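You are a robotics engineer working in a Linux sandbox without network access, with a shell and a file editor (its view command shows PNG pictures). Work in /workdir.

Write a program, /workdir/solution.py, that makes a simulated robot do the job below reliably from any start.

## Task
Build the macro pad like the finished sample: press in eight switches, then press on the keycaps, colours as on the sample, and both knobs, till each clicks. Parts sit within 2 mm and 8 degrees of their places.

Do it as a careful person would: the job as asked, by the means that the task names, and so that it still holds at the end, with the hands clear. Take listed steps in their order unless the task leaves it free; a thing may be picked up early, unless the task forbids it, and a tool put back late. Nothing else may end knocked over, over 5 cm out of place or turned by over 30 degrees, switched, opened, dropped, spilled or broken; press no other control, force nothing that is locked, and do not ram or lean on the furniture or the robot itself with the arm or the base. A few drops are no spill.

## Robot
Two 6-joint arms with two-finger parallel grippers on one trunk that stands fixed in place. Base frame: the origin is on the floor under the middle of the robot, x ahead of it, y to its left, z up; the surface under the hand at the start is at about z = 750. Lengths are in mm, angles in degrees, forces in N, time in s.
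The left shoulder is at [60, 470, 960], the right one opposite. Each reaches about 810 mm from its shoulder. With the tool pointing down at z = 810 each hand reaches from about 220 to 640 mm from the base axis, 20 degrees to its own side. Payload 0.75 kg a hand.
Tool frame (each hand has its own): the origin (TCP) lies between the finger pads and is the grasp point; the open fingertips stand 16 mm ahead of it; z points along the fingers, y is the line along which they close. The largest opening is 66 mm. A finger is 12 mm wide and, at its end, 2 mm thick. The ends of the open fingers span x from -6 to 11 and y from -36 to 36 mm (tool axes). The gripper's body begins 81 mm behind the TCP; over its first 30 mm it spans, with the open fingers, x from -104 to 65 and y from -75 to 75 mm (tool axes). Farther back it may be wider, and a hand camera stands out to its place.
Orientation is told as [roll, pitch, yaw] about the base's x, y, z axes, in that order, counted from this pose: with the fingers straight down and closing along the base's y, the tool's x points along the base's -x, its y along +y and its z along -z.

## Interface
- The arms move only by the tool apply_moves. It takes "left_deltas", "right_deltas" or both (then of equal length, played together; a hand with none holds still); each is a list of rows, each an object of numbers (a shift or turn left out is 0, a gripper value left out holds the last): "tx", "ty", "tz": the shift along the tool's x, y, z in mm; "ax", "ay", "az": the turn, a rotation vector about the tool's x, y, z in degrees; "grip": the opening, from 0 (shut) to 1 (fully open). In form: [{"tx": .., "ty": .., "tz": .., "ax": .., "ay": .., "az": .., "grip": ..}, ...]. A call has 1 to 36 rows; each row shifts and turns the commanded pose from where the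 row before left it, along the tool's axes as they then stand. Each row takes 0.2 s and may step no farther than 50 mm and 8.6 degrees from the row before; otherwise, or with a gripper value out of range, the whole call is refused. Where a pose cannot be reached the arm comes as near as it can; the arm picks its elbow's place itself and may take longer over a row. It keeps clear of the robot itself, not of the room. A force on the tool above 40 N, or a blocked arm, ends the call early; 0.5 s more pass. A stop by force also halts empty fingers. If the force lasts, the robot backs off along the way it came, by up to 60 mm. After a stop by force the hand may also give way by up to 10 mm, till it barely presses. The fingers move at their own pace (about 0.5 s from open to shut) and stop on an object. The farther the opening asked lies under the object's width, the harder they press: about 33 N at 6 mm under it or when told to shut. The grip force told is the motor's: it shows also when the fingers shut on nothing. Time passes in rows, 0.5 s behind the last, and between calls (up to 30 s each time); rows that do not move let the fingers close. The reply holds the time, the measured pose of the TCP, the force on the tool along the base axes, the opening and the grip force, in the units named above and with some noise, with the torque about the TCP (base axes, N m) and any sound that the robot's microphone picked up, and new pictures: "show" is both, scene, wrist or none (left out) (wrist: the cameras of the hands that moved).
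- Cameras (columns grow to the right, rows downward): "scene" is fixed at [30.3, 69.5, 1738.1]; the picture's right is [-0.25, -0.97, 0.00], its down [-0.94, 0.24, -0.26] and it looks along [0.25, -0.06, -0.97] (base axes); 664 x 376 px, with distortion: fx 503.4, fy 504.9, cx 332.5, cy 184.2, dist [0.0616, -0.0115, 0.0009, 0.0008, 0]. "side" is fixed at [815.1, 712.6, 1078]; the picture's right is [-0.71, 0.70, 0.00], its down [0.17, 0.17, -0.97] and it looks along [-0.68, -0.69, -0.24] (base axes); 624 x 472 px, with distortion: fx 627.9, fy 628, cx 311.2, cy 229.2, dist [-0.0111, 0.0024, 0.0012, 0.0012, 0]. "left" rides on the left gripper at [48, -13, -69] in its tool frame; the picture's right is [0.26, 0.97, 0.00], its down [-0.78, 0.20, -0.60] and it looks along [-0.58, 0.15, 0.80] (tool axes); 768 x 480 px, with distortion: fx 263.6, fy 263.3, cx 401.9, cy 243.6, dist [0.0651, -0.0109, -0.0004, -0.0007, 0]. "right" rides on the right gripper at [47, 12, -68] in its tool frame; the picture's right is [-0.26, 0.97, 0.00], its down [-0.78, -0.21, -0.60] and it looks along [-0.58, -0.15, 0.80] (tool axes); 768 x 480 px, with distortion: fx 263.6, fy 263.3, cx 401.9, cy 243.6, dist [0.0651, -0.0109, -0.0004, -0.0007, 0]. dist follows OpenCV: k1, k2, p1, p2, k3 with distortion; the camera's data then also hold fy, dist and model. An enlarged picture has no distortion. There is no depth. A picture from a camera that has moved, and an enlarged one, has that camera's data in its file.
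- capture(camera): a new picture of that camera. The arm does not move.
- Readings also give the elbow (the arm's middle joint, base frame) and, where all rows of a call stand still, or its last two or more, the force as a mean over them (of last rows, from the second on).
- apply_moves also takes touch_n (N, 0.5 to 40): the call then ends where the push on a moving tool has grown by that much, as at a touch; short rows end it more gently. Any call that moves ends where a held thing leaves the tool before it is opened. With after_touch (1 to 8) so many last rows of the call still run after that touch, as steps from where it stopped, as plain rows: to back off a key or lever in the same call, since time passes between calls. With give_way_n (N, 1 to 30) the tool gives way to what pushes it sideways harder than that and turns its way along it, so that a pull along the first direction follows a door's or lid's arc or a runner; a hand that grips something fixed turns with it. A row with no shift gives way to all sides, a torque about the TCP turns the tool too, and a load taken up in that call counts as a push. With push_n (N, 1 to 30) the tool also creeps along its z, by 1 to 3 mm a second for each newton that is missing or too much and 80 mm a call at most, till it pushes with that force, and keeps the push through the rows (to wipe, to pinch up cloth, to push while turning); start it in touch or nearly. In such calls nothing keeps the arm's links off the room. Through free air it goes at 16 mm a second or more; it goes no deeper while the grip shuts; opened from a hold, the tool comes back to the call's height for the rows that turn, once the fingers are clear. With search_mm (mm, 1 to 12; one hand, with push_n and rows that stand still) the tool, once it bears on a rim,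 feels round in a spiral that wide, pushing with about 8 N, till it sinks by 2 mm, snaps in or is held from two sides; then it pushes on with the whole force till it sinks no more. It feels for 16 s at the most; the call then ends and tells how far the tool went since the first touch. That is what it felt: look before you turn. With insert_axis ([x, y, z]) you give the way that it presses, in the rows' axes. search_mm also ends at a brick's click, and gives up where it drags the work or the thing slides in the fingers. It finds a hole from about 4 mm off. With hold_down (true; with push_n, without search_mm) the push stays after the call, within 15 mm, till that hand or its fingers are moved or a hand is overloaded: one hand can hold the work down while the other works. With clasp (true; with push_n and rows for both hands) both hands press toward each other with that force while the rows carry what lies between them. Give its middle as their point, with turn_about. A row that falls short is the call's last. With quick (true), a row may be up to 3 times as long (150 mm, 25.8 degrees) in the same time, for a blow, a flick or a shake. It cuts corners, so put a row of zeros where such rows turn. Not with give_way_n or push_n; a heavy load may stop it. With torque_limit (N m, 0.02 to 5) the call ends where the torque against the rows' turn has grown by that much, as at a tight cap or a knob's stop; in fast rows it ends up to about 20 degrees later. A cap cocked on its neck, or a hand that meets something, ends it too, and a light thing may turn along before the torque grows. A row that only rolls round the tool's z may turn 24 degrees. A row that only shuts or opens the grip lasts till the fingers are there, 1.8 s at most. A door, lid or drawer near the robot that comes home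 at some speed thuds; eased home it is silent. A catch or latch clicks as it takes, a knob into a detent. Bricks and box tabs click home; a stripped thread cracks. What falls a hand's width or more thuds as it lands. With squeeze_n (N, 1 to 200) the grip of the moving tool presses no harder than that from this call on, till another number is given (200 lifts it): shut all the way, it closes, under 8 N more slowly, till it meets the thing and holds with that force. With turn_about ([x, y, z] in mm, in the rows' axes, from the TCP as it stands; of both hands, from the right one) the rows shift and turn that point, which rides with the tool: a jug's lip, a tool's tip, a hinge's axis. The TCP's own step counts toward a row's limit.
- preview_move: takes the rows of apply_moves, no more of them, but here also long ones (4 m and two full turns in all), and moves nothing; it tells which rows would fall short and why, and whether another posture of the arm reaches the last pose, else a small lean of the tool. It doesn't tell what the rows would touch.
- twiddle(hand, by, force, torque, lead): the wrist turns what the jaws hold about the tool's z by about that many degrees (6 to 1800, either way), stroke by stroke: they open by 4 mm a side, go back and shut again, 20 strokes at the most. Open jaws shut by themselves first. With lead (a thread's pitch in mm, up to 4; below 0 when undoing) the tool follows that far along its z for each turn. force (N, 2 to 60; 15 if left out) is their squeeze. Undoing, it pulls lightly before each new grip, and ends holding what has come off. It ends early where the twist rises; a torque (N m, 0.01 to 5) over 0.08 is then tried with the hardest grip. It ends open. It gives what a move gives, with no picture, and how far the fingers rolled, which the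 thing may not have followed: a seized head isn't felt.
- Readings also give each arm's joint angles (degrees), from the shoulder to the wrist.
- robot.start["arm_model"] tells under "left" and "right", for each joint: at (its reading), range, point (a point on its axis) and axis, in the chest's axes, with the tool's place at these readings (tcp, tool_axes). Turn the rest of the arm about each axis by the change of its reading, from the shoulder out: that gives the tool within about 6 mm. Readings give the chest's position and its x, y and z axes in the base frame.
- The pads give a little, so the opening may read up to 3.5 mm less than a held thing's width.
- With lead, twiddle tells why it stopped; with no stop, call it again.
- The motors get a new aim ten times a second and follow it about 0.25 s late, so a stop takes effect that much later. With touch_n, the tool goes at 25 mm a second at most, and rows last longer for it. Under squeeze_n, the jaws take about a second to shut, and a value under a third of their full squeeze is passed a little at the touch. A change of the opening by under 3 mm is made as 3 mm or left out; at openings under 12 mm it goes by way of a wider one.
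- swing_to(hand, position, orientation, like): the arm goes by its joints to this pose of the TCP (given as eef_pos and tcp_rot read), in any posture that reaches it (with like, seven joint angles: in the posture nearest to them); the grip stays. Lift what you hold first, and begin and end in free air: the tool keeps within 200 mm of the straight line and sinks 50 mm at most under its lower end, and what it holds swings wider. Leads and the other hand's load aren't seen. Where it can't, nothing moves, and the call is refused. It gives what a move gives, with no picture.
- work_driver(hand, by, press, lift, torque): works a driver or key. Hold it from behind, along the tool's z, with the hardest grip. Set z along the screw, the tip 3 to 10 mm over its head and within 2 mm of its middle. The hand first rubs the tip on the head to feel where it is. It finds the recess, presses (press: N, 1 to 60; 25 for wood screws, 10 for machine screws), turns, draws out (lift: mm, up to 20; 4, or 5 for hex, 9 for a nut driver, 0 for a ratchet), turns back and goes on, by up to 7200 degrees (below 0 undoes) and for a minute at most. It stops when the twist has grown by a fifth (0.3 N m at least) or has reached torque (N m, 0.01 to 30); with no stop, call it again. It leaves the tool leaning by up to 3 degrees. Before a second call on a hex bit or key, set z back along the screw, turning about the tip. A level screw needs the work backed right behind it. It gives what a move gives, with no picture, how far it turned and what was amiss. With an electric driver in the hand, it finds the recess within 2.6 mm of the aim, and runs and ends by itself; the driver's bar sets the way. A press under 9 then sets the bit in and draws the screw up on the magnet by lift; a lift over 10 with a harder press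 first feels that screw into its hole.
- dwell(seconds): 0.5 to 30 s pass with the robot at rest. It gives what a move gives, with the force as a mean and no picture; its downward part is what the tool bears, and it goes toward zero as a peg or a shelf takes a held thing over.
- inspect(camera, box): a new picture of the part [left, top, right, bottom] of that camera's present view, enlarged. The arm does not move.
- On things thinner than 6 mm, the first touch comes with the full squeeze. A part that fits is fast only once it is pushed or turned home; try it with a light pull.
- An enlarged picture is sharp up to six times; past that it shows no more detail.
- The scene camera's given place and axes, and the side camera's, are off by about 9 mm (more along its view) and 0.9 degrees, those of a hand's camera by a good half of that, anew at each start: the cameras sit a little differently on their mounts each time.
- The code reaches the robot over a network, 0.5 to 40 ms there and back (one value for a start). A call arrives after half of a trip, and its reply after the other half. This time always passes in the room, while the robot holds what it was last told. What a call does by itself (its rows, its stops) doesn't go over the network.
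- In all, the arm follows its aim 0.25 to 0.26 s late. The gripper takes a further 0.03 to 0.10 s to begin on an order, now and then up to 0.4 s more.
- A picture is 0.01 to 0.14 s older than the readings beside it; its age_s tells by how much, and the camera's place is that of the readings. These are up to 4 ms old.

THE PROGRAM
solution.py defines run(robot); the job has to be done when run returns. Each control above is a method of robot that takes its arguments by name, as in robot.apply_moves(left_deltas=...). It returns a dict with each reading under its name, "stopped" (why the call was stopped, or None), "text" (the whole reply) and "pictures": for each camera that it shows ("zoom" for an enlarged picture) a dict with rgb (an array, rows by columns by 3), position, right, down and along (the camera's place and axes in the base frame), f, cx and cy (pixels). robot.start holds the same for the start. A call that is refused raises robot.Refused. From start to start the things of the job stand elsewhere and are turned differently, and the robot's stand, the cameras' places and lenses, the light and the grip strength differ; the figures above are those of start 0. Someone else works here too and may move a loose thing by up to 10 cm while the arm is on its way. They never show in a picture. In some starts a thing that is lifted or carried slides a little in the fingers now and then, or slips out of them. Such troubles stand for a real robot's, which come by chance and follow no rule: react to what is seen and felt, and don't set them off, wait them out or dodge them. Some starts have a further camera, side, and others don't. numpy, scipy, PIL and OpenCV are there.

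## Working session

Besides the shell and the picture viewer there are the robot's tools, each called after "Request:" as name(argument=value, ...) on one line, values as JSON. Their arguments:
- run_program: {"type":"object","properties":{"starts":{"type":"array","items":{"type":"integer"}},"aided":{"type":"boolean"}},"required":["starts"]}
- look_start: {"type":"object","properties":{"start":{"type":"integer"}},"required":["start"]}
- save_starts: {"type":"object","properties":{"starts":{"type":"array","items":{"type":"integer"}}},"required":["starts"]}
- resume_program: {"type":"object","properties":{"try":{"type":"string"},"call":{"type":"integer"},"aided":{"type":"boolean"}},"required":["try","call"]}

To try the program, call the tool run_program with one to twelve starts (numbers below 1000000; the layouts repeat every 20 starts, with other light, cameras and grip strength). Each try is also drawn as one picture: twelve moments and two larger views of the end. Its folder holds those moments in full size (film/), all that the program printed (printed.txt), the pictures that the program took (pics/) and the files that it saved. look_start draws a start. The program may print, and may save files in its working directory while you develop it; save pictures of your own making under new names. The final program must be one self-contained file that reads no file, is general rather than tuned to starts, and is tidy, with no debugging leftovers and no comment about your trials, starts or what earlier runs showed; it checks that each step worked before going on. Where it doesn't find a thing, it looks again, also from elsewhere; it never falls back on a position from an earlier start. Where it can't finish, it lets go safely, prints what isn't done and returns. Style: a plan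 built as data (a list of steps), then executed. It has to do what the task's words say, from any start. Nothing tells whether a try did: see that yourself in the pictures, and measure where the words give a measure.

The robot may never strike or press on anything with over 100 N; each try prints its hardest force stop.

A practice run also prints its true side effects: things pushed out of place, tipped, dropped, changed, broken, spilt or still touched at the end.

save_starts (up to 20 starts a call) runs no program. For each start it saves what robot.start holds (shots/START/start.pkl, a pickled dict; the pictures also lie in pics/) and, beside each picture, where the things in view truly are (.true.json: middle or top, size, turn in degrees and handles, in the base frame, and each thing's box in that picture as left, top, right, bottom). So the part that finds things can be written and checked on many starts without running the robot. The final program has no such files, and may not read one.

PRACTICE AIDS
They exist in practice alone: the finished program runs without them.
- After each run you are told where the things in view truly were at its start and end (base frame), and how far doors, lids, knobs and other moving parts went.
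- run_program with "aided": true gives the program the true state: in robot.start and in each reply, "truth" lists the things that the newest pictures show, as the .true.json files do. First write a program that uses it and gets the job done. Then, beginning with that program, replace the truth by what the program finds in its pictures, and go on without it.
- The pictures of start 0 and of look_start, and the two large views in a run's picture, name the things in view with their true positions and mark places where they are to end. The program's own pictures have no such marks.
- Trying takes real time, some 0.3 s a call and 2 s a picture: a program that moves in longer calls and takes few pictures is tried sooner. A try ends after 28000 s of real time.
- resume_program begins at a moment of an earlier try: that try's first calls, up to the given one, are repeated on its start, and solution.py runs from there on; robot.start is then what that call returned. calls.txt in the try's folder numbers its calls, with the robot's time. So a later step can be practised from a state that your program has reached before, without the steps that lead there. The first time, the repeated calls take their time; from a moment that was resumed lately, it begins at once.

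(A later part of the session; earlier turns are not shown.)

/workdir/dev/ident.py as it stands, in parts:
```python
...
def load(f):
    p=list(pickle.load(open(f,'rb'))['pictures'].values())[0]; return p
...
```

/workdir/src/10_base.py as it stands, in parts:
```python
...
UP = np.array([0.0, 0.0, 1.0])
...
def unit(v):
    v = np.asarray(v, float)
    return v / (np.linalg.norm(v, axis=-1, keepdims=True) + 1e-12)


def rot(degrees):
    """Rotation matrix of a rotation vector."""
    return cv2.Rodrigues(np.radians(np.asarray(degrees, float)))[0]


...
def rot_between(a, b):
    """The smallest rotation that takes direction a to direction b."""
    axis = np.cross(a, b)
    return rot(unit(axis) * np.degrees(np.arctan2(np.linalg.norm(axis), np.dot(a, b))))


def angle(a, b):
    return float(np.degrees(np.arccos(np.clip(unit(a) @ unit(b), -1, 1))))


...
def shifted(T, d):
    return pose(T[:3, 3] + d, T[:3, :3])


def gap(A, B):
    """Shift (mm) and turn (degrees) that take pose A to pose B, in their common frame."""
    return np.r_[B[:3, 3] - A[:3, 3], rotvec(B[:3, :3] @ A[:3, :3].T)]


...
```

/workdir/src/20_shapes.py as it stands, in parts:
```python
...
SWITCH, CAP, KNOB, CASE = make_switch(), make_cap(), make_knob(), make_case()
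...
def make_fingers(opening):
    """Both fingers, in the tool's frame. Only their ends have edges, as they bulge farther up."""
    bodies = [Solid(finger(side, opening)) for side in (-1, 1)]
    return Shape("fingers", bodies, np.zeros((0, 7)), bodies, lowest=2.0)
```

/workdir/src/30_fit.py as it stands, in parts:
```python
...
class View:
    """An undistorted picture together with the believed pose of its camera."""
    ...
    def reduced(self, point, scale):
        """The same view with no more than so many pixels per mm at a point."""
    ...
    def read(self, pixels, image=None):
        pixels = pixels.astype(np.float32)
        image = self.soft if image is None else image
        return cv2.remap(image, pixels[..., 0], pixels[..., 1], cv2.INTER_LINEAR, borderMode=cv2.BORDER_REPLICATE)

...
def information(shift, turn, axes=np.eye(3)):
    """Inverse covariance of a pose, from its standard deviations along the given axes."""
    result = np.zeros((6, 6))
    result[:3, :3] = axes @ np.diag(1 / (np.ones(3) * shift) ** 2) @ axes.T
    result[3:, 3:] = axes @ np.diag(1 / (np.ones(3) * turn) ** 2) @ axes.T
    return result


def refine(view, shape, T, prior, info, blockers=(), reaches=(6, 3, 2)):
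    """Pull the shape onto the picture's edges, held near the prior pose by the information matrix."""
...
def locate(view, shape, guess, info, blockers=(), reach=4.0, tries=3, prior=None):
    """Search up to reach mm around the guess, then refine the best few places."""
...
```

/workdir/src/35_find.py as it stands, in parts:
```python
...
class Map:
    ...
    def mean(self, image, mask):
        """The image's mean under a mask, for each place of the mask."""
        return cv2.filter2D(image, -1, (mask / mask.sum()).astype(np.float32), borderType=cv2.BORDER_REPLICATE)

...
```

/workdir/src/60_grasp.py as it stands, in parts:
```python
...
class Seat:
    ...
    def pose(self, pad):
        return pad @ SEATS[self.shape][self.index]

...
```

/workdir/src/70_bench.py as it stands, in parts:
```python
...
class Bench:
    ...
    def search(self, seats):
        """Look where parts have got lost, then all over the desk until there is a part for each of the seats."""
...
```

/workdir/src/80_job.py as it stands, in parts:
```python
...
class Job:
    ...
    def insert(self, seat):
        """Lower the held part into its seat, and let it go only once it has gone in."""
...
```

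```bash
cd /workdir && ls runs | tail -30; cat > dev/ins.py <<'EOF'
import sys,re,glob
kind=sys.argv[1]
for pre in sys.argv[2:]:
  for d in sorted(glob.glob(f'runs/{pre}*')):
    try: L=open(d+'/log.txt').read().split('\n')
    except: continue
    for i,l in enumerate(L):
        if l.startswith('INSERT '+kind):
            out=[d[5:],l.split()[2]]
            for m in L[i+1:]:
                if m.startswith(('PICK','INSERT','RECOVER','END')): break
                if 'see_load' in m:
                    g=re.search(r'see_load \w+ (\S+) v\S+ .* tilt (\d+) moved (\[.*?\])',m); out.append(f'L{g[1]} {re.sub(" +"," ",g[3])}')
                if m.startswith('     F') and not any(o=='PRESS' for o in out):
                    g=m.split(); 
                    if g[0] in('F0',): out.append(f'({g[2]},{g[3]}) {g[4]}')
                    if g[0] in('F6',): out.append(f'>{g[4]}')
                if m.startswith('PRESS'): out.append('PRESS')
                if 'check_seated' in m:
                    g=re.search(r'check_seated \w+ (\S+) v\S+ .* tilt (\d+) moved (\[.*?\])',m); out.append(f'C{g[1]} t{g[2]} z{g[3].strip("[] ").split()[2]}')
                if 'snap' in m and 'heard' in m: out.append('CLICK')
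                if m.startswith('press home'): out.append('**'+m[18:60])
            print(' '.join(o for o in out if o!='PRESS'))
EOF
python3 dev/ins.py switch 025 026 027 028 029 | cut -c1-220
```

```text
017_start39
018_start0
018_start2
019_start0
020_start0
020_start2
021_start0
021_start2
021_start24
021_start7
022_start2
023_start0
023_start2
023_start24
023_start7
024_start0
024_start2
024_start7
025_start0
026_start1
026_start11
026_start13
026_start4
027_start13
028_start1
028_start13
029_start1
029_start11
029_start13
029_start15
026_start1 1 L0.46 [-0.2 0.8 -0.1 4.2 1. -0.1] (-0.16,-0.01) 3.70 >1.50 C0.73 t0 z1.4 CLICK
026_start1 2 L0.49 [ 0.2 1.1 0.2 4.3 -0.2 -0.2] (-0.17,-0.03) 4.22 >1.51 C0.66 t0 z1.2 CLICK
026_start1 3 L0.47 [-0.7 0.4 -0.5 3.9 0.7 1.3] (-0.31,-0.75) 3.57 >2.46 C0.67 t0 z1.4 CLICK
026_start1 4 L0.59 [-0.4 0.4 -0.6 3.8 2.4 -0. ] (-0.84,0.41) 3.39 >1.78 C0.71 t0 z1. CLICK
026_start1 5 L0.57 [ 0.7 0.1 0.5 -3.6 -2.3 0.6] (0.08,-0.18) 3.96 >2.26 C0.72 t0 z1.6 CLICK **6: no hand can bring a part to switch 6
026_start11 1 L0.61 [-1. 0.7 -0.4 -0. -0.2 0.1] (0.07,0.45) 5.42 >5.41 L0.56 [-0.2 0.1 -0.2 -0.2 0.1 0.1] (1.31,0.80) 4.80 >4.70 L0.60 [-0.2 -0.1 0.4 0.2 0.1 0. ] (-1.31,-0.21) 5.25 >5.15 L0.60 [ 0. -0. 0.1 -0. 0.1 -0.2]
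026_start11 1 L0.64 [ 0.7 1.1 -0. -1. -0.6 0. ] (0.53,-0.17) 3.23 >2.23 C0.70 t1 z0.8 CLICK
026_start11 2 L0.57 [ 0.3 1. 0.3 -0.1 0.5 1.1] (0.36,-0.03) 3.86 >2.94 C0.71 t1 z0.7 CLICK
026_start11 3 L0.46 [-0.7 2.2 -0.7 3.7 1. -0.2] (0.45,0.08) 3.84 >3.41 C0.70 t21 z3.3 **3: the part doesn't sit in switch 3
026_start11 3 L0.46 [-0.3 0.4 -0.5 -4.2 8.4 -0.9] (0.98,-0.21) 4.74 >4.54 C0.66 t0 z1.2 CLICK
026_start11 4 L0.68 [-0.5 1.5 0.4 0.8 0. -0.7] (-0.04,-0.09) 3.71 >2.30 C0.69 t0 z1.4 CLICK
026_start11 5 L0.45 [-0.6 0.5 -1.2 3. 2.9 0.2] (-0.66,1.13) 2.94 >2.54 C0.62 t21 z3.4 **5: the part doesn't sit in switch 5
026_start11 5 L0.43 [ -0.6 1. -1.4 3.4 -12. 1.7] (-0.02,0.39) 3.84 >3.73 C0.23 t17 z6.1 **5: the part doesn't sit in switch 5
026_start11 5 L0.38 [ 0. 2.7 -2.2 -2.6 7.3 -1.5] L0.42 [ 1.1 -3.5 -0.1 -28.3 3.7 -0. ] **5: the left hand can't get to [471.  71. 8
026_start11 5 L0.44 [-1.4 1.4 -1.5 3.4 1.9 0.4] (-0.77,-0.66) 2.73 >0.41 C0.67 t0 z1.6 CLICK
026_start11 6 L0.57 [ 0.3 1. -1.1 -0.2 -0.2 0.1] (-0.28,0.36) 3.62 >1.42 C0.67 t0 z1.6 CLICK
026_start11 7 L0.63 [ 0.4 0.4 -1.7 1.5 -1.2 -0. ] (0.52,0.29) 4.68 >3.57 C0.69 t0 z1.3 CLICK **8: no hand can bring a part to switch 8
026_start4 1 L0.61 [-0. 0.1 -0. 0.3 0.3 0.2] (0.26,-0.53) 3.51 >3.00 C0.64 t0 z1.1 CLICK
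026_start4 2 L0.57 [-0.9 0.3 -0.4 0. -1.1 -0.1] (0.01,0.12) 4.69 >4.29 C0.62 t1 z2.1 CLICK
026_start4 3 L0.62 [ 0.5 0.5 0.2 -0. -0.2 -0.1] (-0.44,-0.89) 3.91 >3.22 C0.62 t5 z2.6 CLICK
026_start4 4 L0.60 [ 0.1 0. 0. -0.1 -0.3 -0.2] (0.75,0.81) 3.86 >3.36 C0.67 t1 z0.9 CLICK
026_start4 5 L0.58 [ 1. -0. -0.1 0. 0.1 0.3] (-0.47,-0.27) 3.58 >1.87 C0.64 t1 z0.8 CLICK
026_start4 6 L0.52 [-1.2 -0.1 -0.5 -0.4 -0.4 0.1] (-0.70,0.56) 4.37 >4.27 C0.58 t1 z1.4 CLICK
026_start4 7 L0.52 [-0.9 0.9 -0.1 -0.7 -1. -0.2] (0.41,0.37) 3.84 >3.46 C0.64 t1 z0.9 CLICK
026_start4 8 L0.48 [-0.8 0.6 -2.3 1.9 6. -0.3] (-0.91,-0.34) 1.64 >1.47 C0.66 t0 z0.5 CLICK
029_start1 1 L0.48 [ 0.7 0.8 -0.1 4.1 0.4 0.7] (0.94,0.71) 5.65 >1.75 C0.64 t0 z1.4 CLICK
029_start1 2 L0.49 [-0. 0.6 -1.7 4.5 0.6 0.4] (0.72,1.82) 5.18 >4.98 L0.61 [-0. -1.1 0.6 -4.3 -0.9 0.1] (0.20,-1.14) 3.90 >3.40 C0.64 t5 z3.2 CLICK
029_start1 3 L0.50 [-0.4 0.6 -0.6 3.8 2.3 0.6] (0.02,0.14) 3.81 >3.21 C0.65 t6 z2.9 C0.70 t0 z1.2 CLICK
029_start1 4 L0.50 [-0. 1.6 -0.5 4.2 0.5 -0.1] (0.31,0.62) 4.47 >0.14 C0.68 t0 z0.9 CLICK
029_start1 5 L0.51 [ 0.2 1.4 -0.4 3.6 1.2 0.1] (-0.60,-0.05) 2.87 >2.76 C0.66 t0 z2. CLICK
029_start1 6 L0.55 [-0.2 0.9 0. 0.9 4.6 0.4] (0.67,0.42) 5.71 >5.60 L0.56 [-0.1 0.4 0.2 0.2 -0.3 0.3] (-0.22,-0.47) 5.29 >5.18 L0.57 [ 0.1 -0. -0.1 0.1 0. 0. ] (0.37,0.18) 5.38 >5.27 L0.58 [ 0.1 0.3 -0.3 -0. -0.1 0. ] (-
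029_start1 6 L0.58 [ 0.3 0.2 0.1 0.6 -0.8 1.2] (0.44,-0.00) 3.41 >2.29 C0.74 t0 z1.7 CLICK
029_start1 7 L0.60 [ 0.1 -0.1 -0.2 0.1 -0.1 0.3] (-0.83,0.52) 5.19 >5.01 L0.65 [ 0. 0.2 0.3 0.1 -0.2 0.2] (-0.73,1.11) 5.00 >4.92 L0.65 [-0.1 0. 0.1 -0. -0.2 -0.1] (-2.24,-2.16) 4.79 >4.69 C0.65 t0 z6.3 **7: the part doe
029_start1 7 L0.53 [ 0.5 -0.7 1.2 -3.9 -4.4 0.2] **7: switch 7 can't be reached with the part
029_start1 7 L0.61 [-0.1 -0.1 -0.6 0.1 -0.9 0.1] (0.28,0.31) 3.46 >0.85 C0.76 t0 z2.4 CLICK **8: no hand can bring a part to switch 8
029_start11 1 L0.65 [-0.5 0.9 0.2 -0.5 0.3 1.1] (1.10,-0.40) 4.64 >4.33 C0.70 t1 z0.8 CLICK
029_start11 2 L0.55 [-1.1 -0.7 -0.2 0.2 0.1 -0.3] (-0.14,-0.08) 3.67 >3.37 C0.65 t5 z2.6 CLICK
029_start11 3 L0.55 [ 0.1 1.2 0. 0.3 0.3 -0.1] (0.54,-0.24) 3.89 >3.83 C0.70 t1 z0.8 CLICK
029_start11 4 L0.68 [-0.6 0.8 -0.1 0.5 -1. -0.3] (0.26,-0.19) 6.17 >3.37 C0.36 t12 z4.5 **4: the part doesn't sit in switch 4
029_start11 4 L0.67 [-0.4 0.5 0.3 -0.1 4.5 0.8] (-0.54,0.65) 4.07 >3.70 C0.70 t0 z1.2 CLICK
029_start11 5 L0.44 [-1.4 1.6 -1.1 3.3 1.4 -0.1] (1.02,-0.07) 5.24 >3.04 C0.70 t18 z3.8 C0.64 t0 z1.5 CLICK
029_start11 6 L0.52 [-0.6 2. -1.5 2.5 2.9 0.3] (0.73,0.04) 3.55 >3.14 C0.68 t21 z3.1 **6: the part doesn't sit in switch 6
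029_start11 6 L0.58 [-0.4 -0.3 -0.2 -0.3 0.5 -0.3] (1.60,0.62) 5.00 >4.77 L0.56 [-0.5 -0.1 0.2 0.1 0. 0.4] (1.32,0.83) 4.75 >3.96 C0.69 t0 z5.4 **6: the part doesn't sit in switch 6
029_start11 6 L0.58 [-0.6 0. -0.9 -0.2 -0.4 0.3] (-0.32,-0.36) 3.29 >1.80 C0.63 t0 z1.5 CLICK
029_start11 7 L0.58 [-0.7 0.6 -0.5 -0.1 -0.1 0.3] (-0.01,-0.87) 3.45 >1.43 C0.64 t6 z2.8 C0.69 t13 z1.7 CLICK
029_start11 8 L0.56 [-1.5 0.6 -0.7 2.9 3.5 -0.1] (3.21,2.97) 3.99 >3.79 C0.69 t0 z4.7 **8: the part doesn't sit in switch 8
029_start11 8 L0.58 [-1.1 -0.8 -1.4 2.6 3.7 0.3] (1.34,-0.37) 3.59 >3.20 C0.73 t0 z0.8 CLICK
029_start13 1 L0.57 [-0.3 0. -0.2 -1. 0.7 0.4] (0.31,0.59) 4.48 >4.35 C0.69 t5 z3.4 CLICK
029_start13 2 L0.58 [-0.1 0.4 -0.5 -0.4 -0.4 0.1] (-0.97,0.57) 4.31 >4.30 C0.64 t5 z3.4 CLICK
029_start13 3 L0.56 [ 0.2 0.7 -0.3 -0.2 0.3 -0. ] (0.49,-0.12) 3.58 >3.26 C0.69 t1 z2.4 CLICK
029_start13 4 L0.56 [ 0.2 -0.6 -0.7 -0.6 -0.1 0. ] (-0.39,-0.61) 4.67 >2.89 C0.66 t4 z2.5 CLICK
029_start13 5 L0.45 [-0.4 1.6 -0.4 4. 0.9 -0.1] (0.69,0.82) 3.96 >3.93 C0.49 t17 z3. **5: the part doesn't sit in switch 5
029_start13 5 L0.23 [ 0.4 0.6 -2. 2.1 3.3 -3.2] L0.38 [-1.7 0.3 -2.5 -0.3 13.4 -1.7] (-0.17,0.05) 2.25 >2.06 C0.34 t3 z2.4 **5: the part doesn't sit in switch 5
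029_start13 5 L0.12 [-0.3 -0.1 0.8 -0.9 0.6 7.4] L0.56 [-1.4 8.7 2.7 16.8 2.8 -0. ] (-0.24,1.46) 4.36 >4.17 C0.36 t11 z2.9 **5: the part doesn't sit in switch 5
029_start13 5 L0.56 [ 0.9 0. 0.1 -0.9 -1. 0.1] (0.90,3.36) 14.21 >14.13 L0.23 [-0.7 -0. 2.8 2.3 6.4 2.3] L0.54 [ 0.3 1.1 6.2 21.9 6.6 1.2] **5: the left hand was stopped in row 5 (lef
029_start13 5 L0.57 [ 0.6 -0.3 0.2 -0.6 -0.6 -0. ] **5: the left hand was stopped in row 6 (lef
029_start15 1 L0.64 [ 0.5 0.1 -0.7 0.4 0.1 0. ] (0.14,-0.55) 4.86 >3.26 C0.72 t5 z2.5 CLICK
029_start15 2 L0.64 [ 0.3 0.2 0.3 -0.1 -0.7 -0. ] (0.16,0.40) 4.60 >4.51 C0.74 t0 z1.3 CLICK
029_start15 3 L0.67 [ 0.4 -0.5 0.2 0.2 -0.4 1.4] (0.96,0.79) 4.35 >3.58 C0.75 t0 z0.9 CLICK
029_start15 4 L0.65 [ 1.1 0.4 0.4 0.7 -0.4 1.3] (-0.26,0.76) 3.49 >3.20 C0.74 t0 z0.8 CLICK
029_start15 5 L0.50 [ 0. 0.6 -0.3 4.5 0. -0.1] (0.62,1.42) 4.83 >4.73 L0.60 [ 0.3 -1.3 1.5 -4.9 -0.4 0.3] (-0.63,-0.99) 2.85 >2.35 C0.70 t0 z1. CLICK
029_start15 6 L0.50 [-0.9 -1.4 -0.5 4.6 -0.4 0.6] (0.04,-0.11) 3.53 >3.21 C0.70 t0 z0.8 CLICK
029_start15 7 L0.58 [ 1. 0.6 -0.1 0.1 0. 0.1] (-1.19,0.28) 4.17 >2.84 C0.70 t5 z3.6 CLICK
029_start15 8 L0.52 [-1. -0.6 0.2 3. -5.7 0.9] (-0.16,0.16) 4.21 >4.00 C0.71 t1 z0.8 CLICK
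```

```bash
cd /workdir && grep -l "search_mm" dev/*.py; grep -n "search_mm" dev/*.py | head; grep -l "search_mm" runs/*/calls.txt | head; sed -n 365,374p runs/029_start13/calls.txt | cut -c1-250; nproc; ls runs/029_start13 | grep -v "^s[0-9]"
```

```text
365 438.2 s apply_moves
366 438.2 s inspect
367 440.0 s apply_moves
368 440.0 s inspect
369 441.6 s apply_moves
370 441.6 s inspect
371 442.5 s apply_moves
372 443.2 s swing_to
373 444.8 s apply_moves
374 449.6 s apply_moves
2
calls.txt
film
film.png
log.txt
pics
printed.txt
solution.py
```

```bash
cd /workdir && cat dev/core.py; cat > dev/l1.py <<'EOF'
import sys,re,glob,pickle,os
sys.path.insert(0,'dev')
from core import *
S={'switch':SWITCH,'cap':CAP,'knob':KNOB}
def cases(pats,who='see_load',kind='switch'):
  for pre in pats:
    for d in sorted(glob.glob(f'runs/{pre}*')):
        if not os.path.exists(d+'/log.txt'): continue
        for l in open(d+'/log.txt'):
            g=re.search(rf'snap (\d+) {who} {kind} (\S+) v\S+ .* moved \[(.*?)\]',l)
            if not g: continue
            f=f'{d}/s{int(g[1]):03d}.pkl'
            if not os.path.exists(f): continue
            p=pickle.load(open(f,'rb')); mv=np.array(g[3].split(),float); T=p['items'][0][1]
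            guess=pose(T[:3,3]-mv[:3],rot(mv[3:]).T@T[:3,:3])
            tool=p['blockers'][0][1]
            yield d[5:]+':'+g[1],View(p['pic'],p['camera']),T,guess,tool,float(g[2])
if __name__=='__main__':
  ims=[]
  for name,v,T,guess,tool,sc in cases(['026','028','029']):
    bl=[(make_fingers(14.5),tool)]
    g0=pose(guess[:3,3],rot_between(guess[:3,2],UP)@guess[:3,:3]) if angle(guess[:3,2],UP)<3 else guess
    A=tool[:3,:3]
    out=f'{name} old {sc:.2f} {(gap(guess,T).reshape(2,3)@A).round(1).ravel()}'
    for depth in (-1.5,0,1.5):
        g=shifted(guess,depth*unit(guess[:3,3]-v.eye))
        f=locate(v.reduced(guess[:3,3],6),SWITCH,g,information([1.5,1,1.5],0.25,A),bl,2.0,3,prior=guess)
        f=refine(v,SWITCH,f.pose,guess,information([1.5,1,1.5],0.25,A),bl)
        out+=f' | {f.score:.2f} {(gap(guess,f.pose).reshape(2,3)@A).round(1).ravel()[[0,1,2,4]]}'
    print(out,'mean',v.rgb.mean().round())
EOF
python3 dev/l1.py 2>&1 | cut -c1-220
```

```text
import glob,sys,pickle,time
sys.path.insert(0,'/workdir/dev')
for f in sorted(glob.glob('/workdir/src/[0-8]*.py')): exec(compile(open(f).read(),f,'exec'),globals())
from plot import grid,panel
np.set_printoptions(suppress=True,linewidth=200,precision=2)
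def cam_of(p):
    u,_,vt=np.linalg.svd(np.array([p['right'],p['down'],p['along']]).T); return pose(p['position'],u@vt)
def show(view,items,blockers=(),z=1,crop=None,txt=''):
    im=cv2.resize(view.rgb[...,::-1],None,fx=z,fy=z,interpolation=cv2.INTER_AREA if z<1 else cv2.INTER_CUBIC).copy()
    for k,(shape,T) in enumerate(items):
        rows=shape.samples(T,view.eye); P=apply(T,rows[:,:3]); P=P[~view.covered(P,[b for b in blockers if b[1] is not T])]
        for u in (view.project(P)+.5)*z-.5:
            if abs(u).max()<5000: cv2.circle(im,(int(u[0]*16),int(u[1]*16)),13,[(0,255,0),(255,0,255),(255,255,0)][k%3],-1,cv2.LINE_AA,4)
    if crop:
        c=(view.project(apply(items[0][1],items[0][0].centre))*z).astype(int); c=np.clip(c,crop,np.maximum(crop,np.array(im.shape[1::-1])-crop)); im=im[c[1]-crop:c[1]+crop,c[0]-crop:c[0]+crop].copy()
    cv2.putText(im,txt,(3,14),0,.45,(0,0,0),3);cv2.putText(im,txt,(3,14),0,.45,(255,255,0))
    return im
026_start1:22 old 0.46 [-0.8  0.2  0.  -1.1 -4.2 -0. ] | 0.60 [ 0.8 -0.2 -1.   0. ] | 0.60 [ 0.8 -0.2 -1.   0. ] | 0.35 [-0.6  0.3  1.  -0. ] mean 76.0
026_start1:29 old 0.49 [-1.1 -0.2 -0.4  0.  -4.3  0.2] | 0.61 [ 0.4 -0.3 -0.9  0.2] | 0.61 [ 0.4 -0.3 -0.9  0.2] | 0.61 [ 0.4 -0.3 -0.9  0.2] mean 72.0
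026_start1:37 old 0.47 [-0.5  0.7  0.4 -0.6 -3.9 -1.4] | 0.49 [ 1.   0.4 -0.4  0.1] | 0.49 [ 1.   0.4 -0.4  0.1] | 0.49 [ 1.   0.4 -0.4  0.1] mean 67.0
026_start11:58 old 0.46 [-2.3  0.4  0.4 -0.6 -3.8  0.1] | 0.58 [-0.7  0.1 -1.   0. ] | 0.58 [-0.7  0.1 -1.   0. ] | 0.58 [-0.7  0.1 -1.   0. ] mean 66.0
026_start11:73 old 0.46 [-0.6  0.2  0.4 -8.8  3.1 -1.5] | 0.29 [-0.5 -1.7 -0.8  0.1] | 0.29 [-0.5 -1.7 -0.8  0.1] | 0.29 [-0.5 -1.7 -0.8  0.1] mean 60.0
026_start11:89 old 0.45 [-0.7  0.5  1.1 -2.4 -3.3 -0.6] | 0.57 [ 1.  -0.3 -0.7  0.1] | 0.57 [ 1.  -0.3 -0.7  0.2] | 0.57 [ 0.9 -0.3 -0.6  0.2] mean 57.0
026_start11:109 old 0.43 [-1.3  0.5  1.2 12.5 -1.7  0.2] | 0.21 [-0.2  1.5 -0.2 -0. ] | 0.21 [-0.2  1.5 -0.2 -0. ] | 0.21 [-0.2  1.5 -0.2 -0. ] mean 56.0
026_start11:130 old 0.38 [-2.9 -0.4  1.8 -7.7  1.5  0.4] | 0.21 [-2.1 -0.1 -0.4  0. ] | 0.21 [-2.1 -0.1 -0.4  0. ] | 0.21 [-2.1 -0.1 -0.4  0. ] mean 61.0
026_start11:131 old 0.42 [ 3.6 -0.6  0.6 -7.9 27.4 -1.2] | 0.20 [ 0.6 -2.2  0.5 -0. ] | 0.20 [-2.1 -0.1 -0.3  0. ] | 0.21 [-2.1 -0.1 -0.2  0. ] mean 73.0
026_start11:148 old 0.44 [-1.8  1.2  1.2 -1.3 -3.7 -0.6] | 0.58 [-0.1  0.6 -0.4  0.1] | 0.58 [-0.1  0.6 -0.4  0.1] | 0.58 [-0.1  0.6 -0.4  0.1] mean 61.0
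026_start4:78 old 0.48 [-1.5  0.8  1.9 -5.5 -2.4 -1.9] | 0.39 [-1.1 -0.4  1.7  0. ] | 0.39 [-1.1 -0.4  1.7  0. ] | 0.56 [ 0.3 -1.  -0.5  0.1] mean 50.0
029_start1:22 old 0.48 [-0.8 -0.7 -0.  -0.4 -4.1 -0.8] | 0.55 [ 0.6 -0.9 -0.8  0.1] | 0.54 [ 0.6 -0.9 -0.8  0.1] | 0.54 [ 0.6 -0.9 -0.8  0.1] mean 75.0
029_start1:33 old 0.49 [-0.8  0.   1.6 -0.7 -4.5 -0.5] | 0.59 [ 0.7 -0.3  0.9  0.1] | 0.59 [ 0.7 -0.3  0.9  0.1] | 0.59 [ 0.7 -0.3  0.9  0.1] mean 68.0
029_start11:68 old 0.44 [-1.9  1.2  0.8 -1.  -3.4 -0. ] | 0.57 [-0.2  0.7 -0.9  0.1] | 0.57 [-0.2  0.7 -0.9  0.1] | 0.36 [-0.6  0.8 -0.3  0. ] mean 61.0
029_start13:53 old 0.45 [-1.7  0.3  0.2 -0.7 -4.  -0.1] | 0.56 [-0.1 -0.  -0.9  0.1] | 0.56 [-0.1 -0.  -0.9  0.1] | 0.56 [-0.1 -0.  -0.9  0.1] mean 61.0
029_start13:75 old 0.23 [-0.9 -0.4  1.9 -3.6 -2.3  2.7] | 0.24 [ 0.1 -1.1  1.1 -0. ] | 0.24 [ 0.  -1.1  1.1 -0. ] | 0.24 [ 0.  -1.1  1.2 -0. ] mean 58.0
029_start13:76 old 0.38 [ -0.8   1.7   2.4 -13.5  -0.5  -0.3] | 0.25 [ 0.  -1.1  1.5  0. ] | 0.24 [-0.  -1.1  1.4  0. ] | 0.25 [ 0.  -1.1  1.5  0. ] mean 56.0
029_start13:98 old 0.12 [ 0.2  0.3 -0.8  0.4  0.9 -7.4] | 0.14 [ 0.7  0.3 -1.7  0. ] | 0.14 [ 0.7  0.3 -1.7  0. ] | 0.14 [ 0.7  0.3 -1.7  0. ] mean 55.0
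029_start13:125 old 0.23 [ 0.3  0.7 -2.8 -5.9 -2.7 -3.1] | 0.18 [ 0.2 -0.4 -2.1  0. ] | 0.18 [ 0.2 -0.4 -2.1  0. ] | 0.16 [-0.2 -0.4 -0.5  0. ] mean 51.0
029_start15:61 old 0.50 [ 1.4  0.7  0.7 -0.1 -4.6 -0.6] | 0.61 [ 3.   0.5 -0.1  0. ] | 0.61 [ 3.   0.5 -0.1  0. ] | 0.61 [ 3.   0.5 -0.1  0. ] mean 68.0
```

```bash
cd /workdir && awk '/PICK switch/{p=$0} /INSERT switch 6/{if(!f){print p};f=1} f' runs/029_start1/log.txt | grep -v "snap [0-9]* id\|^scan\|spots \[" | cut -c1-190 | head -120
```

```text
PICK switch [383.4 -81.8 755.8] yaw 36 tilt 0 by left lean -22 yaw -54 strain 18.8 t 379.2 call 338
INSERT switch 6 t 386.6
  snap 67 see_load switch 0.55 v0.86 [540.9  70.8 796.4] yaw -91 tilt 5 moved [-0.2  0.9  0.   0.9  4.6  0.4] t 389.6
  snap 68 case 0.67 v0.43 [513.1  43.7 767.8] yaw -92 tilt 0 moved [-0.5  -0.19  0.27  0.17 -0.32 -0.05] sd [0.06 0.11 0.11 0.15 0.16 0.09]
     lined miss [-0.14 -0.34] h 2.4 tries 4.3 stretch 566 tilt 22
     F0 at 0.67 0.42 5.71 f [-8.3  6.1  4.4] op 14.5
     F3 at 0.67 0.52 5.71 f [0.1 1.1 7.7] op 14.5
     F6 at 0.64 0.57 5.60 f [-0.1  1.1  8.5] op 14.5
  snap 69 see_load switch 0.56 v0.86 [541.6  68.1 781.6] yaw -91 tilt 1 moved [-0.1  0.4  0.2  0.2 -0.3  0.3] t 403.0
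  snap 70 case 0.68 v0.35 [513.2  43.4 768.4] yaw -92 tilt 0 moved [ 0.12 -0.25  0.52 -0.02  0.04 -0.01] sd [0.06 0.1  0.1  0.14 0.13 0.08]
     lined miss [-0.11  0.33] h 1.3 tries 3.4 stretch 565 tilt 22
     F0 at -0.22 -0.47 5.29 f [-9.9  6.8  3.8] op 14.5
     F3 at -0.15 -0.32 5.08 f [ 7.1 -3.5 12.1] op 14.5
     F6 at -0.26 -0.45 5.18 f [ 2.4 -1.2  9.8] op 14.5
  snap 71 see_load switch 0.57 v0.86 [541.   68.5 782.6] yaw -91 tilt 1 moved [ 0.1 -0.  -0.1  0.1  0.   0. ] t 414.6
  snap 72 case 0.69 v0.35 [513.4  43.5 768.3] yaw -92 tilt 0 moved [ 0.2   0.09 -0.02  0.03  0.05  0.02] sd [0.06 0.1  0.09 0.14 0.13 0.08]
     lined miss [-0.02  0.36] h 3.6 tries 3.5 stretch 567 tilt 23
     F0 at 0.37 0.18 5.38 f [-10.    6.9   4.3] op 14.5
     F3 at 0.36 0.27 5.28 f [-1.1  2.   8.5] op 14.5
     F6 at 0.30 0.24 5.27 f [ 1.5 -1.5  9.5] op 14.5
  snap 73 see_load switch 0.58 v0.86 [542.9  69.3 782.1] yaw -91 tilt 1 moved [ 0.1  0.3 -0.3 -0.  -0.1  0. ] t 426.4
  snap 74 case 0.68 v0.35 [513.3  43.7 767.9] yaw -92 tilt 0 moved [-0.05  0.2  -0.31 -0.02 -0.02 -0.  ] sd [0.06 0.1  0.1  0.14 0.13 0.08]
     lined miss [-0.31  0.28] h 2.1 tries 1.1 stretch 566 tilt 22
     F0 at -0.69 0.86 5.61 f [-7.7  5.1  3.4] op 14.5
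     F3 at -0.70 0.93 5.40 f [-3.3  2.9  6.6] op 14.5
     F6 at -0.56 1.15 5.40 f [-7.5  3.2  8.9] op 14.5
  snap 75 see_load switch 0.56 v0.86 [544.4  69.  782.1] yaw -92 tilt 0 moved [ 0.1 -0.2  0.4 -0.1  0.  -0. ] t 434.2
  snap 76 case 0.68 v0.35 [513.2  43.6 768.3] yaw -92 tilt 0 moved [-0.16 -0.15  0.35  0.02 -0.04 -0.01] sd [0.06 0.1  0.1  0.15 0.13 0.08]
     lined miss [-0.13  0.01] h 1.4 tries 0.0 stretch 568 tilt 22
     F0 at 0.55 1.11 5.46 f [-5.2  4.5  3.5] op 14.5
     F3 at 0.88 1.53 5.46 f [-7.8  5.3  6.3] op 14.5
     F6 at 0.83 1.53 5.26 f [-3.7  2.1  7.6] op 14.5
  snap 77 see_load switch 0.56 v0.86 [545.8  66.4 786.4] yaw -92 tilt 1 moved [ 0.2 -0.3  0.3 -0.1  0.  -0. ] t 440.1
  snap 78 case 0.65 v0.40 [513.6  43.4 768.9] yaw -92 tilt 0 moved [ 0.44 -0.15  0.66  0.02 -0.02  0.03] sd [0.06 0.1  0.1  0.16 0.14 0.08]
     lined miss [-0.3   0.76] h 2.7 tries 5.4 stretch 564 tilt 23
     F0 at 0.05 -0.46 4.99 f [-10.7   7.8   3.9] op 14.5
     F3 at 0.46 0.04 4.88 f [-10.7   7.1   6.6] op 14.5
     F6 at 0.16 0.03 4.98 f [-2.1  2.4 10.6] op 14.5
press home switch 6: the part doesn't go into switch 6
RECOVER t 455.4 call 404 [(array([543.,  69., 801.]), 14.5), (array([ 268., -471., 1004.]), 65.8)]
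PUT [384. -79. 774.] lean 22 part [384.2 -80.3 755.7] yaw -53 tilt 4 t 456.7
     F2 at 393.57 -80.40 755.50 f [-2.  3.  8.] op 14.5
PICK switch [610.3 111.6 752.9] yaw 46 tilt 0 by left lean -22 yaw -44 strain 21.0 t 465.0 call 411
  snap 79 confirm switch 0.76 v1.00 [611.9 114.1 748.5] yaw 46 tilt 0 moved [ 1.6  2.5 -4.4 -0.1  0.2 -0.1] t 468.5
  snap 80 pick switch 0.61 v1.00 [612.5 113.8 750. ] yaw 46 tilt 0 moved [ 0.6 -0.3  1.5 -0.2 -0.4  0.1] t 470.4
  snap 81 pick switch 0.59 v1.00 [612.2 113.8 749.8] yaw 46 tilt 0 moved [-0.3  0.1 -0.2  0.1  0.1  0. ] t 471.8
   held 14.5 [-1.  -0.  -0.5] t 472.9
INSERT switch 6 t 472.9
  snap 82 see_load switch 0.58 v0.88 [541.   68.5 799. ] yaw -90 tilt 1 moved [ 0.3  0.2  0.1  0.6 -0.8  1.2] t 475.9
  snap 83 case 0.67 v0.44 [513.   43.9 767.8] yaw -92 tilt 0 moved [-0.64  0.44 -1.06 -0.    0.04 -0.03] sd [0.05 0.1  0.11 0.14 0.17 0.08]
     lined miss [0.16 0.02] h 1.6 tries 0.0 stretch 581 tilt 22
     F0 at 0.44 -0.00 3.41 f [-3.7  2.2  3.9] op 14.5
     F3 at 0.43 0.06 3.30 f [-13.3   9.6   8.3] op 14.5
     F6 at -0.18 0.19 2.29 f [ 8.6 -4.5 13.2] op 14.5
PRESS switch 6 t 484.1
  snap 84 case 0.69 v0.44 [513.4  43.8 767.8] yaw -92 tilt 0 moved [ 0.45 -0.06 -0.02 -0.09  0.21 -0.06] sd [0.03 0.1  0.11 0.18 0.18 0.08]
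  snap 85 check_seated switch 0.74 v1.00 [541.2  69.5 764.5] yaw -92 tilt 0 moved [-0.1  0.5  1.7  0.2 -0.  -0.3] t 486.5
     lined miss [-0.33 -0.81] h 4.4 tries 3.1 stretch 555 tilt 22
     F0 at 1.09 -0.01 18.35 f [-1.4  0.9  2.5] op 0.3
     F3 at 1.56 0.78 17.56 f [ 3.9 -3.5  5.7] op 0.3
     F6 at 1.79 0.99 17.26 f [ 3.8 -2.2 10.1] op 0.3
   !! 498.5 ['heard: snap'] None [542.  67. 797.]
     F9 at 1.32 0.75 16.35 f [ 3.2 -1.1 13.8] op 0.3
PICK switch [385.3 -79.8 756.1] yaw -53 tilt 5 by right lean 0 yaw -53 strain 0.1 t 507.5 call 444
  snap 86 confirm switch 0.71 v1.00 [385.3 -80.3 754.1] yaw -53 tilt 1 moved [ 0.1 -0.5 -2.   2.4 -4.  -0.3] t 512.6
  snap 87 pick switch 0.67 v1.00 [385.  -80.5 754.9] yaw -53 tilt 0 moved [-0.3 -0.2  0.8 -0.  -0.1  0.1] t 514.4
  snap 88 pick switch 0.70 v1.00 [385.1 -80.1 755.1] yaw -53 tilt 0 moved [ 0.1  0.4  0.2 -0.1  0.1 -0. ] t 515.9
   held 14.5 [ 0.7 -0.  -0.3] t 517.0
PUT [347.  -2. 769.] lean 0 part [350.7  -2.  750.3] yaw -180 tilt 0 t 517.0
     F2 at 342.34 -11.56 749.55 f [2.7 3.1 7.7] op 14.5
PICK switch [348.6  -5.8 749.4] yaw 180 tilt 1 by left lean 29 yaw 180 strain 23.3 t 530.7 call 457
   resync left 537.0 travel
  snap 89 confirm switch 0.70 v1.00 [348.8  -5.8 749. ] yaw 180 tilt 0 moved [ 0.2 -0.  -0.4  0.9 -0.6 -0. ] t 543.9
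  snap 90 pick switch 0.73 v1.00 [348.4  -5.8 749.8] yaw 180 tilt 0 moved [-0.4 -0.   0.8  0.   0.  -0.1] t 545.8
  snap 91 pick switch 0.76 v1.00 [348.5  -5.6 749.9] yaw 180 tilt 0 moved [ 0.1  0.2  0.2  0.  -0.1  0. ] t 547.3
   resync left 547.3 go
  snap 92 pick switch 0.77 v1.00 [348.2  -5.3 749.3] yaw 180 tilt 0 moved [-0.3  0.3 -0.6  0.1  0.   0. ] t 548.9
   resync left 548.9 go
  snap 93 pick switch 0.72 v1.00 [348.6  -6.  750.1] yaw 180 tilt 0 moved [ 0.4 -0.7  0.8 -0.   0.  -0. ] t 551.1
  snap 94 pick switch 0.73 v1.00 [348.6  -6.  749.8] yaw 180 tilt 0 moved [-0.   0.  -0.3 -0.  -0.1  0. ] t 552.6
   held 14.5 [ 0.4 -0.  -3.4] t 553.6
INSERT switch 7 t 553.6
  snap 95 see_load switch 0.60 v0.83 [539.6  50.5 788.5] yaw 88 tilt 1 moved [ 0.1 -0.1 -0.2  0.1 -0.1  0.3] t 563.2
  snap 96 case 0.72 v0.39 [513.4  44.3 767.7] yaw -92 tilt 0 moved [-0.1   0.54 -0.11 -0.11 -0.2  -0.02] sd [0.06 0.07 0.11 0.16 0.15 0.08]
   resync left 563.2 go
     lined miss [0.19 1.05] h 0.9 tries 7.3 stretch 573 tilt 28
     F0 at -0.83 0.52 5.19 f [-1.8  1.7  5.8] op 14.5
     F3 at -0.92 0.52 5.20 f [-8.4  6.   7.1] op 14.5
     F6 at -0.98 0.62 5.01 f [ 9.3 -5.3 12.9] op 14.5
  snap 97 see_load switch 0.65 v0.83 [542.7  52.8 779. ] yaw 90 tilt 3 moved [ 0.   0.2  0.3  0.1 -0.2  0.2] t 582.3
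  snap 98 case 0.71 v0.36 [513.2  44.2 768.1] yaw -92 tilt 0 moved [-0.1  -0.1   0.32 -0.05 -0.08  0.12] sd [0.07 0.07 0.11 0.15 0.17 0.1 ]
     lined miss [0.37 0.35] h 2.9 tries 0.0 stretch 575 tilt 29
     F0 at -0.73 1.11 5.00 f [ 5.3 -2.8  7. ] op 14.5
     F3 at -0.68 1.28 4.90 f [ 6.8 -3.5 10.3] op 14.5
     F6 at -0.63 1.30 4.92 f [ 2.5 -1.2 11.7] op 14.5
  snap 99 see_load switch 0.65 v0.83 [542.   53.8 775.7] yaw 89 tilt 1 moved [-0.1  0.   0.1 -0.  -0.2 -0.1] t 588.2
  snap 100 case 0.72 v0.35 [513.2  44.2 768.3] yaw -92 tilt 0 moved [-0.05  0.01  0.21  0.08 -0.   -0.03] sd [0.07 0.06 0.12 0.14 0.16 0.09]
     lined miss [-3.    1.78] h 0.2 tries 7.2 stretch 572 tilt 29
     F0 at -2.24 -2.16 4.79 f [0.1 0.7 5.2] op 14.5
     F3 at -2.21 -2.09 4.69 f [-9.3  5.3 10.2] op 14.5
     F6 at -2.28 -2.13 4.69 f [-4.5  2.8 10.3] op 14.5
PRESS switch 7 t 608.0
  snap 101 case 0.70 v0.52 [515.1  44.2 766.4] yaw -92 tilt 0 moved [ 1.87 -0.07 -1.84  0.09 -0.05 -0.37] sd [0.05 0.07 0.11 0.14 0.17 0.06]
  snap 102 check_seated switch 0.65 v0.89 [539.1  51.9 767.8] yaw -92 tilt 0 moved [-3.2  1.7  6.3 -0.1 -0.2  0.2] t 610.4
press home switch 7: the part doesn't sit in switch 7
RECOVER t 610.4 call 517 [(array([534.,  57., 806.]), 20.6), (array([ 271., -470., 1006.]), 66.0)]
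   resync left 610.4 travel
PICK switch [538.9  52.2 769.6] yaw -2 tilt 0 by left lean 29 yaw 88 strain 24.7 t 618.0 call 528
  snap 114 confirm switch 0.65 v1.00 [539.   52.2 766.9] yaw -2 tilt 0 moved [ 0.1 -0.  -2.7  0.3 -0.2 -0. ] t 632.9
  snap 115 pick switch 0.64 v1.00 [539.6  52.  767.8] yaw -2 tilt 0 moved [ 0.6 -0.3  0.9 -0.3 -0.3  0. ] t 634.7
  snap 116 pick switch 0.66 v1.00 [539.5  52.  767.9] yaw -2 tilt 0 moved [-0.1 -0.   0.1  0.1  0.  -0. ] t 636.2
   held 14.5 [ 1.2  0.  -0.3] t 637.2
INSERT switch 7 t 637.2
  snap 117 see_load switch 0.53 v0.88 [542.8  49.3 797.1] yaw 88 tilt 6 moved [ 0.5 -0.7  1.2 -3.9 -4.4  0.2] t 639.0
  snap 118 case 0.74 v0.38 [515.5  44.1 768. ] yaw -92 tilt 0 moved [ 0.39 -0.1   1.53 -0.18  0.03  0.01] sd [0.06 0.08 0.12 0.19 0.16 0.08]
press home switch 7: switch 7 can't be reached with the part held like this
RECOVER t 639.0 call 538 [(array([542.,  58., 814.]), 14.5), (array([ 271., -470., 1006.]), 66.0)]
PUT [540.  60. 786.] lean 29 part [541.2  51.3 769.1] yaw 88 tilt 6 t 640.7
     F2 at 534.38 58.27 768.05 f [-6.8  4.6  5.6] op 14.5
PICK switch [540.3  52.1 768.9] yaw 89 tilt 6 by left lean 29 yaw 89 strain 28.1 t 648.0 call 545
```

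```bash
cd /workdir && awk '/PICK switch/{p=$0} /INSERT switch 6/{if(!f){print p};f=1} /INSERT cap/{f=0} f' runs/029_start11/log.txt | grep -v "snap [0-9]* id\|^scan\|spots \[\|confirm\| pick " | cut -c1-190 | head -90; grep "pads\|calibrated" runs/029_start1/log.txt runs/029_start11/log.txt
```

```text
PICK switch [325.2  63.  752.9] yaw 12 tilt 0 by left lean 15 yaw 12 strain 5.6 t 370.5 call 340
INSERT switch 6 t 379.1
  snap 77 see_load switch 0.52 v0.81 [475.9  42.9 795.3] yaw 97 tilt 3 moved [-0.6  2.  -1.5  2.5  2.9  0.3] t 383.1
  snap 78 case 0.66 v0.42 [452.2  13.  767.6] yaw -83 tilt 1 moved [ 0.22  0.23 -0.28 -0.23 -0.06  0.15] sd [0.08 0.07 0.21 0.21 0.27 0.1 ]
     lined miss [ 0.03 -0.51] h 3.4 tries 0.0 stretch 545 tilt 19
     F0 at 0.73 0.04 3.55 f [-2.6  1.3  4.2] op 14.4
     F3 at 0.79 0.23 3.15 f [ 3.2 -3.3  9.8] op 14.4
     F6 at 0.81 0.19 3.14 f [-0.9  2.3 11.2] op 14.4
PRESS switch 6 t 390.9
  snap 79 case 0.67 v0.43 [452.2  12.7 767.9] yaw -83 tilt 1 moved [ 0.05 -0.35  0.34  0.    0.01 -0.04] sd [0.07 0.07 0.18 0.2  0.26 0.09]
  snap 80 check_seated switch 0.68 v1.00 [476.1  39.7 765.8] yaw -84 tilt 21 moved [  0.2  -2.1   3.1 -20.1  -2.6  -0.5] t 390.9
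press home switch 6: the part doesn't sit in switch 6
RECOVER t 390.9 call 359 [(array([475.,  46., 815.]), 20.5), (array([ 269., -470., 1011.]), 66.1)]
PICK switch [475.8  39.3 767.9] yaw 6 tilt 20 by left lean -15 yaw 96 strain 9.8 t 397.0 call 371
   held 14.4 [-0.5  0.  -0.2] t 418.8
INSERT switch 6 t 418.8
  snap 99 see_load switch 0.58 v0.88 [474.2  44.6 791.1] yaw -83 tilt 1 moved [-0.4 -0.3 -0.2 -0.3  0.5 -0.3] t 425.1
  snap 100 case 0.63 v0.39 [451.7  11.9 767.9] yaw -83 tilt 0 moved [-0.39 -0.94 -0.01  0.81 -0.06 -0.03] sd [0.06 0.14 0.12 0.17 0.19 0.08]
   resync left 425.1 go
     lined miss [ 0.16 -0.89] h 1.9 tries 6.1 stretch 561 tilt 15
     F0 at 1.60 0.62 5.00 f [-9.6  9.3  3.7] op 14.4
     F3 at 2.09 0.86 4.89 f [-9.4  9.5  7.1] op 14.4
     F6 at 2.09 0.93 4.77 f [ 1.6 -1.  10.3] op 14.4
  snap 101 see_load switch 0.56 v0.88 [477.8  39.7 777.7] yaw -83 tilt 0 moved [-0.5 -0.1  0.2  0.1  0.   0.4] t 441.9
  snap 102 case 0.58 v0.41 [451.6  11.8 768. ] yaw -83 tilt 0 moved [-0.07 -0.14  0.11  0.01  0.05  0.1 ] sd [0.06 0.11 0.11 0.16 0.17 0.09]
     lined miss [-0.4  -0.48] h 3.6 tries 5.1 stretch 562 tilt 15
     F0 at 1.32 0.83 4.75 f [-1.8  1.9  3.2] op 14.4
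     F3 at 0.80 0.98 4.06 f [-9.4  7.8  5.4] op 14.4
     F6 at 0.81 1.08 3.96 f [-1.1  2.1 10.7] op 14.4
PRESS switch 6 t 458.3
  snap 103 case 0.61 v0.50 [452.4  12.  767.9] yaw -83 tilt 0 moved [ 0.73  0.23 -0.1  -0.23  0.23 -0.06] sd [0.04 0.09 0.13 0.19 0.27 0.08]
  snap 104 check_seated switch 0.69 v1.00 [478.   39.7 768.3] yaw -83 tilt 0 moved [ 1.9 -1.3  5.4  0.4 -0.   0.3] t 460.4
press home switch 6: the part doesn't sit in switch 6
RECOVER t 460.4 call 410 [(array([478.,  39., 820.]), 20.5), (array([ 269., -470., 1011.]), 66.1)]
PICK switch [477.1  40.  769.9] yaw 7 tilt 0 by left lean 15 yaw 97 strain 6.5 t 463.4 call 421
   held 14.4 [-0.3  0.   0. ] t 484.1
INSERT switch 6 t 484.1
  snap 123 see_load switch 0.58 v0.82 [475.6  41.4 798.5] yaw 97 tilt 1 moved [-0.6  0.  -0.9 -0.2 -0.4  0.3] t 485.9
  snap 124 case 0.65 v0.46 [452.3  13.1 767.6] yaw -83 tilt 1 moved [-0.08  1.05 -0.33 -0.54 -0.26  0.05] sd [0.08 0.07 0.21 0.21 0.27 0.09]
     lined miss [-0.52  0.93] h -0.4 tries 7.1 stretch 559 tilt 15
     F0 at -0.32 -0.36 3.29 f [ 2.4 -3.5  3.6] op 14.4
     F3 at -0.19 -0.05 1.80 f [ 5.  -2.5  8.3] op 14.4
     F6 at -0.19 -0.05 1.80 f [ 1.6 -1.2  9.7] op 14.4
PRESS switch 6 t 505.8
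  snap 125 case 0.66 v0.41 [452.1  13.2 767.7] yaw -83 tilt 1 moved [-0.18  0.09  0.11 -0.07 -0.05  0.01] sd [0.08 0.08 0.2  0.22 0.28 0.11]
  snap 126 check_seated switch 0.63 v1.00 [475.9  42.2 764.1] yaw -84 tilt 0 moved [ 0.1  0.   1.5  0.2  0.1 -0.4] t 505.8
     lined miss [ 0.37 -0.17] h 5.0 tries 4.1 stretch 558 tilt 15
     F0 at -0.17 0.83 18.09 f [-8.4  8.5  2.8] op 0.0
     F3 at -0.27 0.84 17.99 f [-8.9  7.1  5.3] op 0.0
   !! 518.8 ['heard: snap'] None [476.  47. 796.]
     F6 at -0.33 1.03 16.60 f [-2.5  2.2  9.3] op 0.0
PICK switch [500.1 209.2 752.3] yaw -13 tilt 0 by left lean 15 yaw 77 strain 8.6 t 520.2 call 457
   held 14.4 [0.8 0.  0.7] t 528.8
INSERT switch 7 t 528.8
  snap 131 see_load switch 0.58 v0.82 [472.5  24.  794.9] yaw 96 tilt 0 moved [-0.7  0.6 -0.5 -0.1 -0.1  0.3] t 531.3
  snap 132 case 0.70 v0.41 [452.3  13.2 767.8] yaw -83 tilt 1 moved [ 0.29 -0.03  0.01  0.11 -0.03 -0.19] sd [0.06 0.06 0.16 0.17 0.27 0.08]
     lined miss [-0.49 -0.12] h 1.9 tries 2.0 stretch 568 tilt 16
     F0 at -0.01 -0.87 3.45 f [ 1.8 -0.2  3.3] op 14.4
     F3 at -0.64 -0.64 1.54 f [-8.   6.8  7. ] op 14.4
     F6 at -0.59 -0.48 1.43 f [ 4.3 -3.3 14.2] op 14.4
PRESS switch 7 t 542.8
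  snap 133 case 0.67 v0.40 [451.8  13.6 767.8] yaw -83 tilt 1 moved [-0.44  0.29  0.02 -0.11 -0.08  0.4 ] sd [0.07 0.07 0.13 0.19 0.23 0.09]
  snap 134 check_seated switch 0.64 v1.00 [477.8  23.3 765.7] yaw -83 tilt 6 moved [ 0.  -0.4  2.8 -5.4 -0.4 -0.2] t 542.8
     lined miss [-0.85 -0.32] h 2.0 tries 4.1 stretch 573 tilt 15
     F0 at 0.71 -0.33 19.44 f [-10.1   9.6   2.1] op 0.0
     F3 at 0.74 -0.26 19.33 f [-0.4  0.3  4.2] op 0.0
     F6 at -0.20 -0.08 18.43 f [-4.4  3.   7. ] op 0.0
     F9 at -0.67 0.05 18.02 f [ 8.  -7.4 13.1] op 0.0
     F12 at -0.75 -0.19 18.01 f [-2.7  1.7 12.1] op 0.0
     F16 at -0.73 -0.13 18.00 f [ 1.7 -2.9 16.1] op 0.0
     F20 at -0.78 -0.15 17.90 f [ 4.1 -4.3 21.8] op 0.0
     F25 at -0.82 -0.14 17.92 f [-0.8  0.  20.1] op 0.0
     F30 at -0.82 -0.12 17.80 f [ 13.7 -13.2  30.6] op 0.0
  snap 135 case 0.71 v0.46 [451.5  13.6 767.9] yaw -83 tilt 1 moved [-0.23 -0.04  0.05 -0.03  0.02 -0.06] sd [0.06 0.06 0.12 0.18 0.21 0.08]
  snap 136 check_seated switch 0.69 v1.00 [477.5  23.2 764.7] yaw -83 tilt 13 moved [  0.1  -0.5   1.7 -12.1  -1.3  -0.1] t 563.5
     lined miss [ 0.97 -0.02] h 3.2 tries 1.0 stretch 570 tilt 16
     F0 at 0.77 1.00 18.52 f [-7.3  6.9  3.5] op 0.0
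     F3 at 1.01 1.05 18.48 f [-10.6   9.5   5.4] op 0.0
     F6 at 1.26 1.08 18.37 f [-1.3  0.6  8.6] op 0.0
     F9 at 1.46 0.92 17.95 f [-5.3  2.5  9.4] op 0.0
     F12 at 1.69 0.89 17.65 f [ 4.8 -5.7 13.5] op 0.0
     F16 at 1.83 0.97 17.46 f [-5.5  4.9 16.5] op 0.0
   !! 575.3 ['heard: snap'] None [478.  27. 796.]
     F20 at 2.60 0.85 16.37 f [ 2.3 -2.7 17.2] op 0.0
PICK switch [575.4 111.4 756.5] yaw 37 tilt 1 by left lean 22 yaw 127 strain 14.5 t 576.6 call 510
   held 14.4 [ 0.4 -0.  -1.1] t 583.8
INSERT switch 8 t 583.8
  snap 140 see_load switch 0.56 v0.82 [479.4   7.5 796.3] yaw 97 tilt 4 moved [-1.5  0.6 -0.7  2.9  3.5 -0.1] t 586.4
  snap 141 case 0.68 v0.33 [451.8  13.6 768.1] yaw -83 tilt 1 moved [ 0.34 -0.04  0.21 -0.01  0.07 -0.07] sd [0.09 0.06 0.12 0.18 0.26 0.1 ]
     lined miss [ 2.96 -1.92] h 5.0 tries 7.3 stretch 552 tilt 26
runs/029_start1/log.txt:calibrated left t 21.9 n 8 misfit 2.4 [-0.   -0.12 -0.15 -1.72  0.07 -0.28  1.33 -1.83 12.07  0.05  0.02  0.11]
runs/029_start1/log.txt:calibrated right t 53.2 n 8 misfit 3.0 [ 0.01 -0.01 -0.15 -0.72 -2.72  2.81  0.94  5.72 -5.01  0.28 -0.17 -0.13]
runs/029_start1/log.txt:pads {'case': '[513.4  44.2 768. ] yaw -92 tilt 0', 'sample': '[ 511.6 -143.8  768. ] yaw -90 tilt 0'} frame [ 3.42  1.51  0.    0.    0.   -0.44]
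runs/029_start11/log.txt:calibrated left t 20.0 n 8 misfit 2.1 [-0.   -0.01  0.16 -2.81 -1.02  2.03 -1.48  3.4   2.15 -0.    0.39  0.06]
runs/029_start11/log.txt:calibrated right t 44.3 n 8 misfit 2.0 [-0.    0.13 -0.35 -0.57  2.92  0.42  1.56 -1.12  6.49  0.17  0.05  0.1 ]
runs/029_start11/log.txt:pads {'case': '[454.4  13.2 768. ] yaw -83 tilt 0', 'sample': '[ 455.2 -142.9  768. ] yaw -90 tilt 0'} frame [-8.71 -1.2   0.    0.    0.   -0.42]
```

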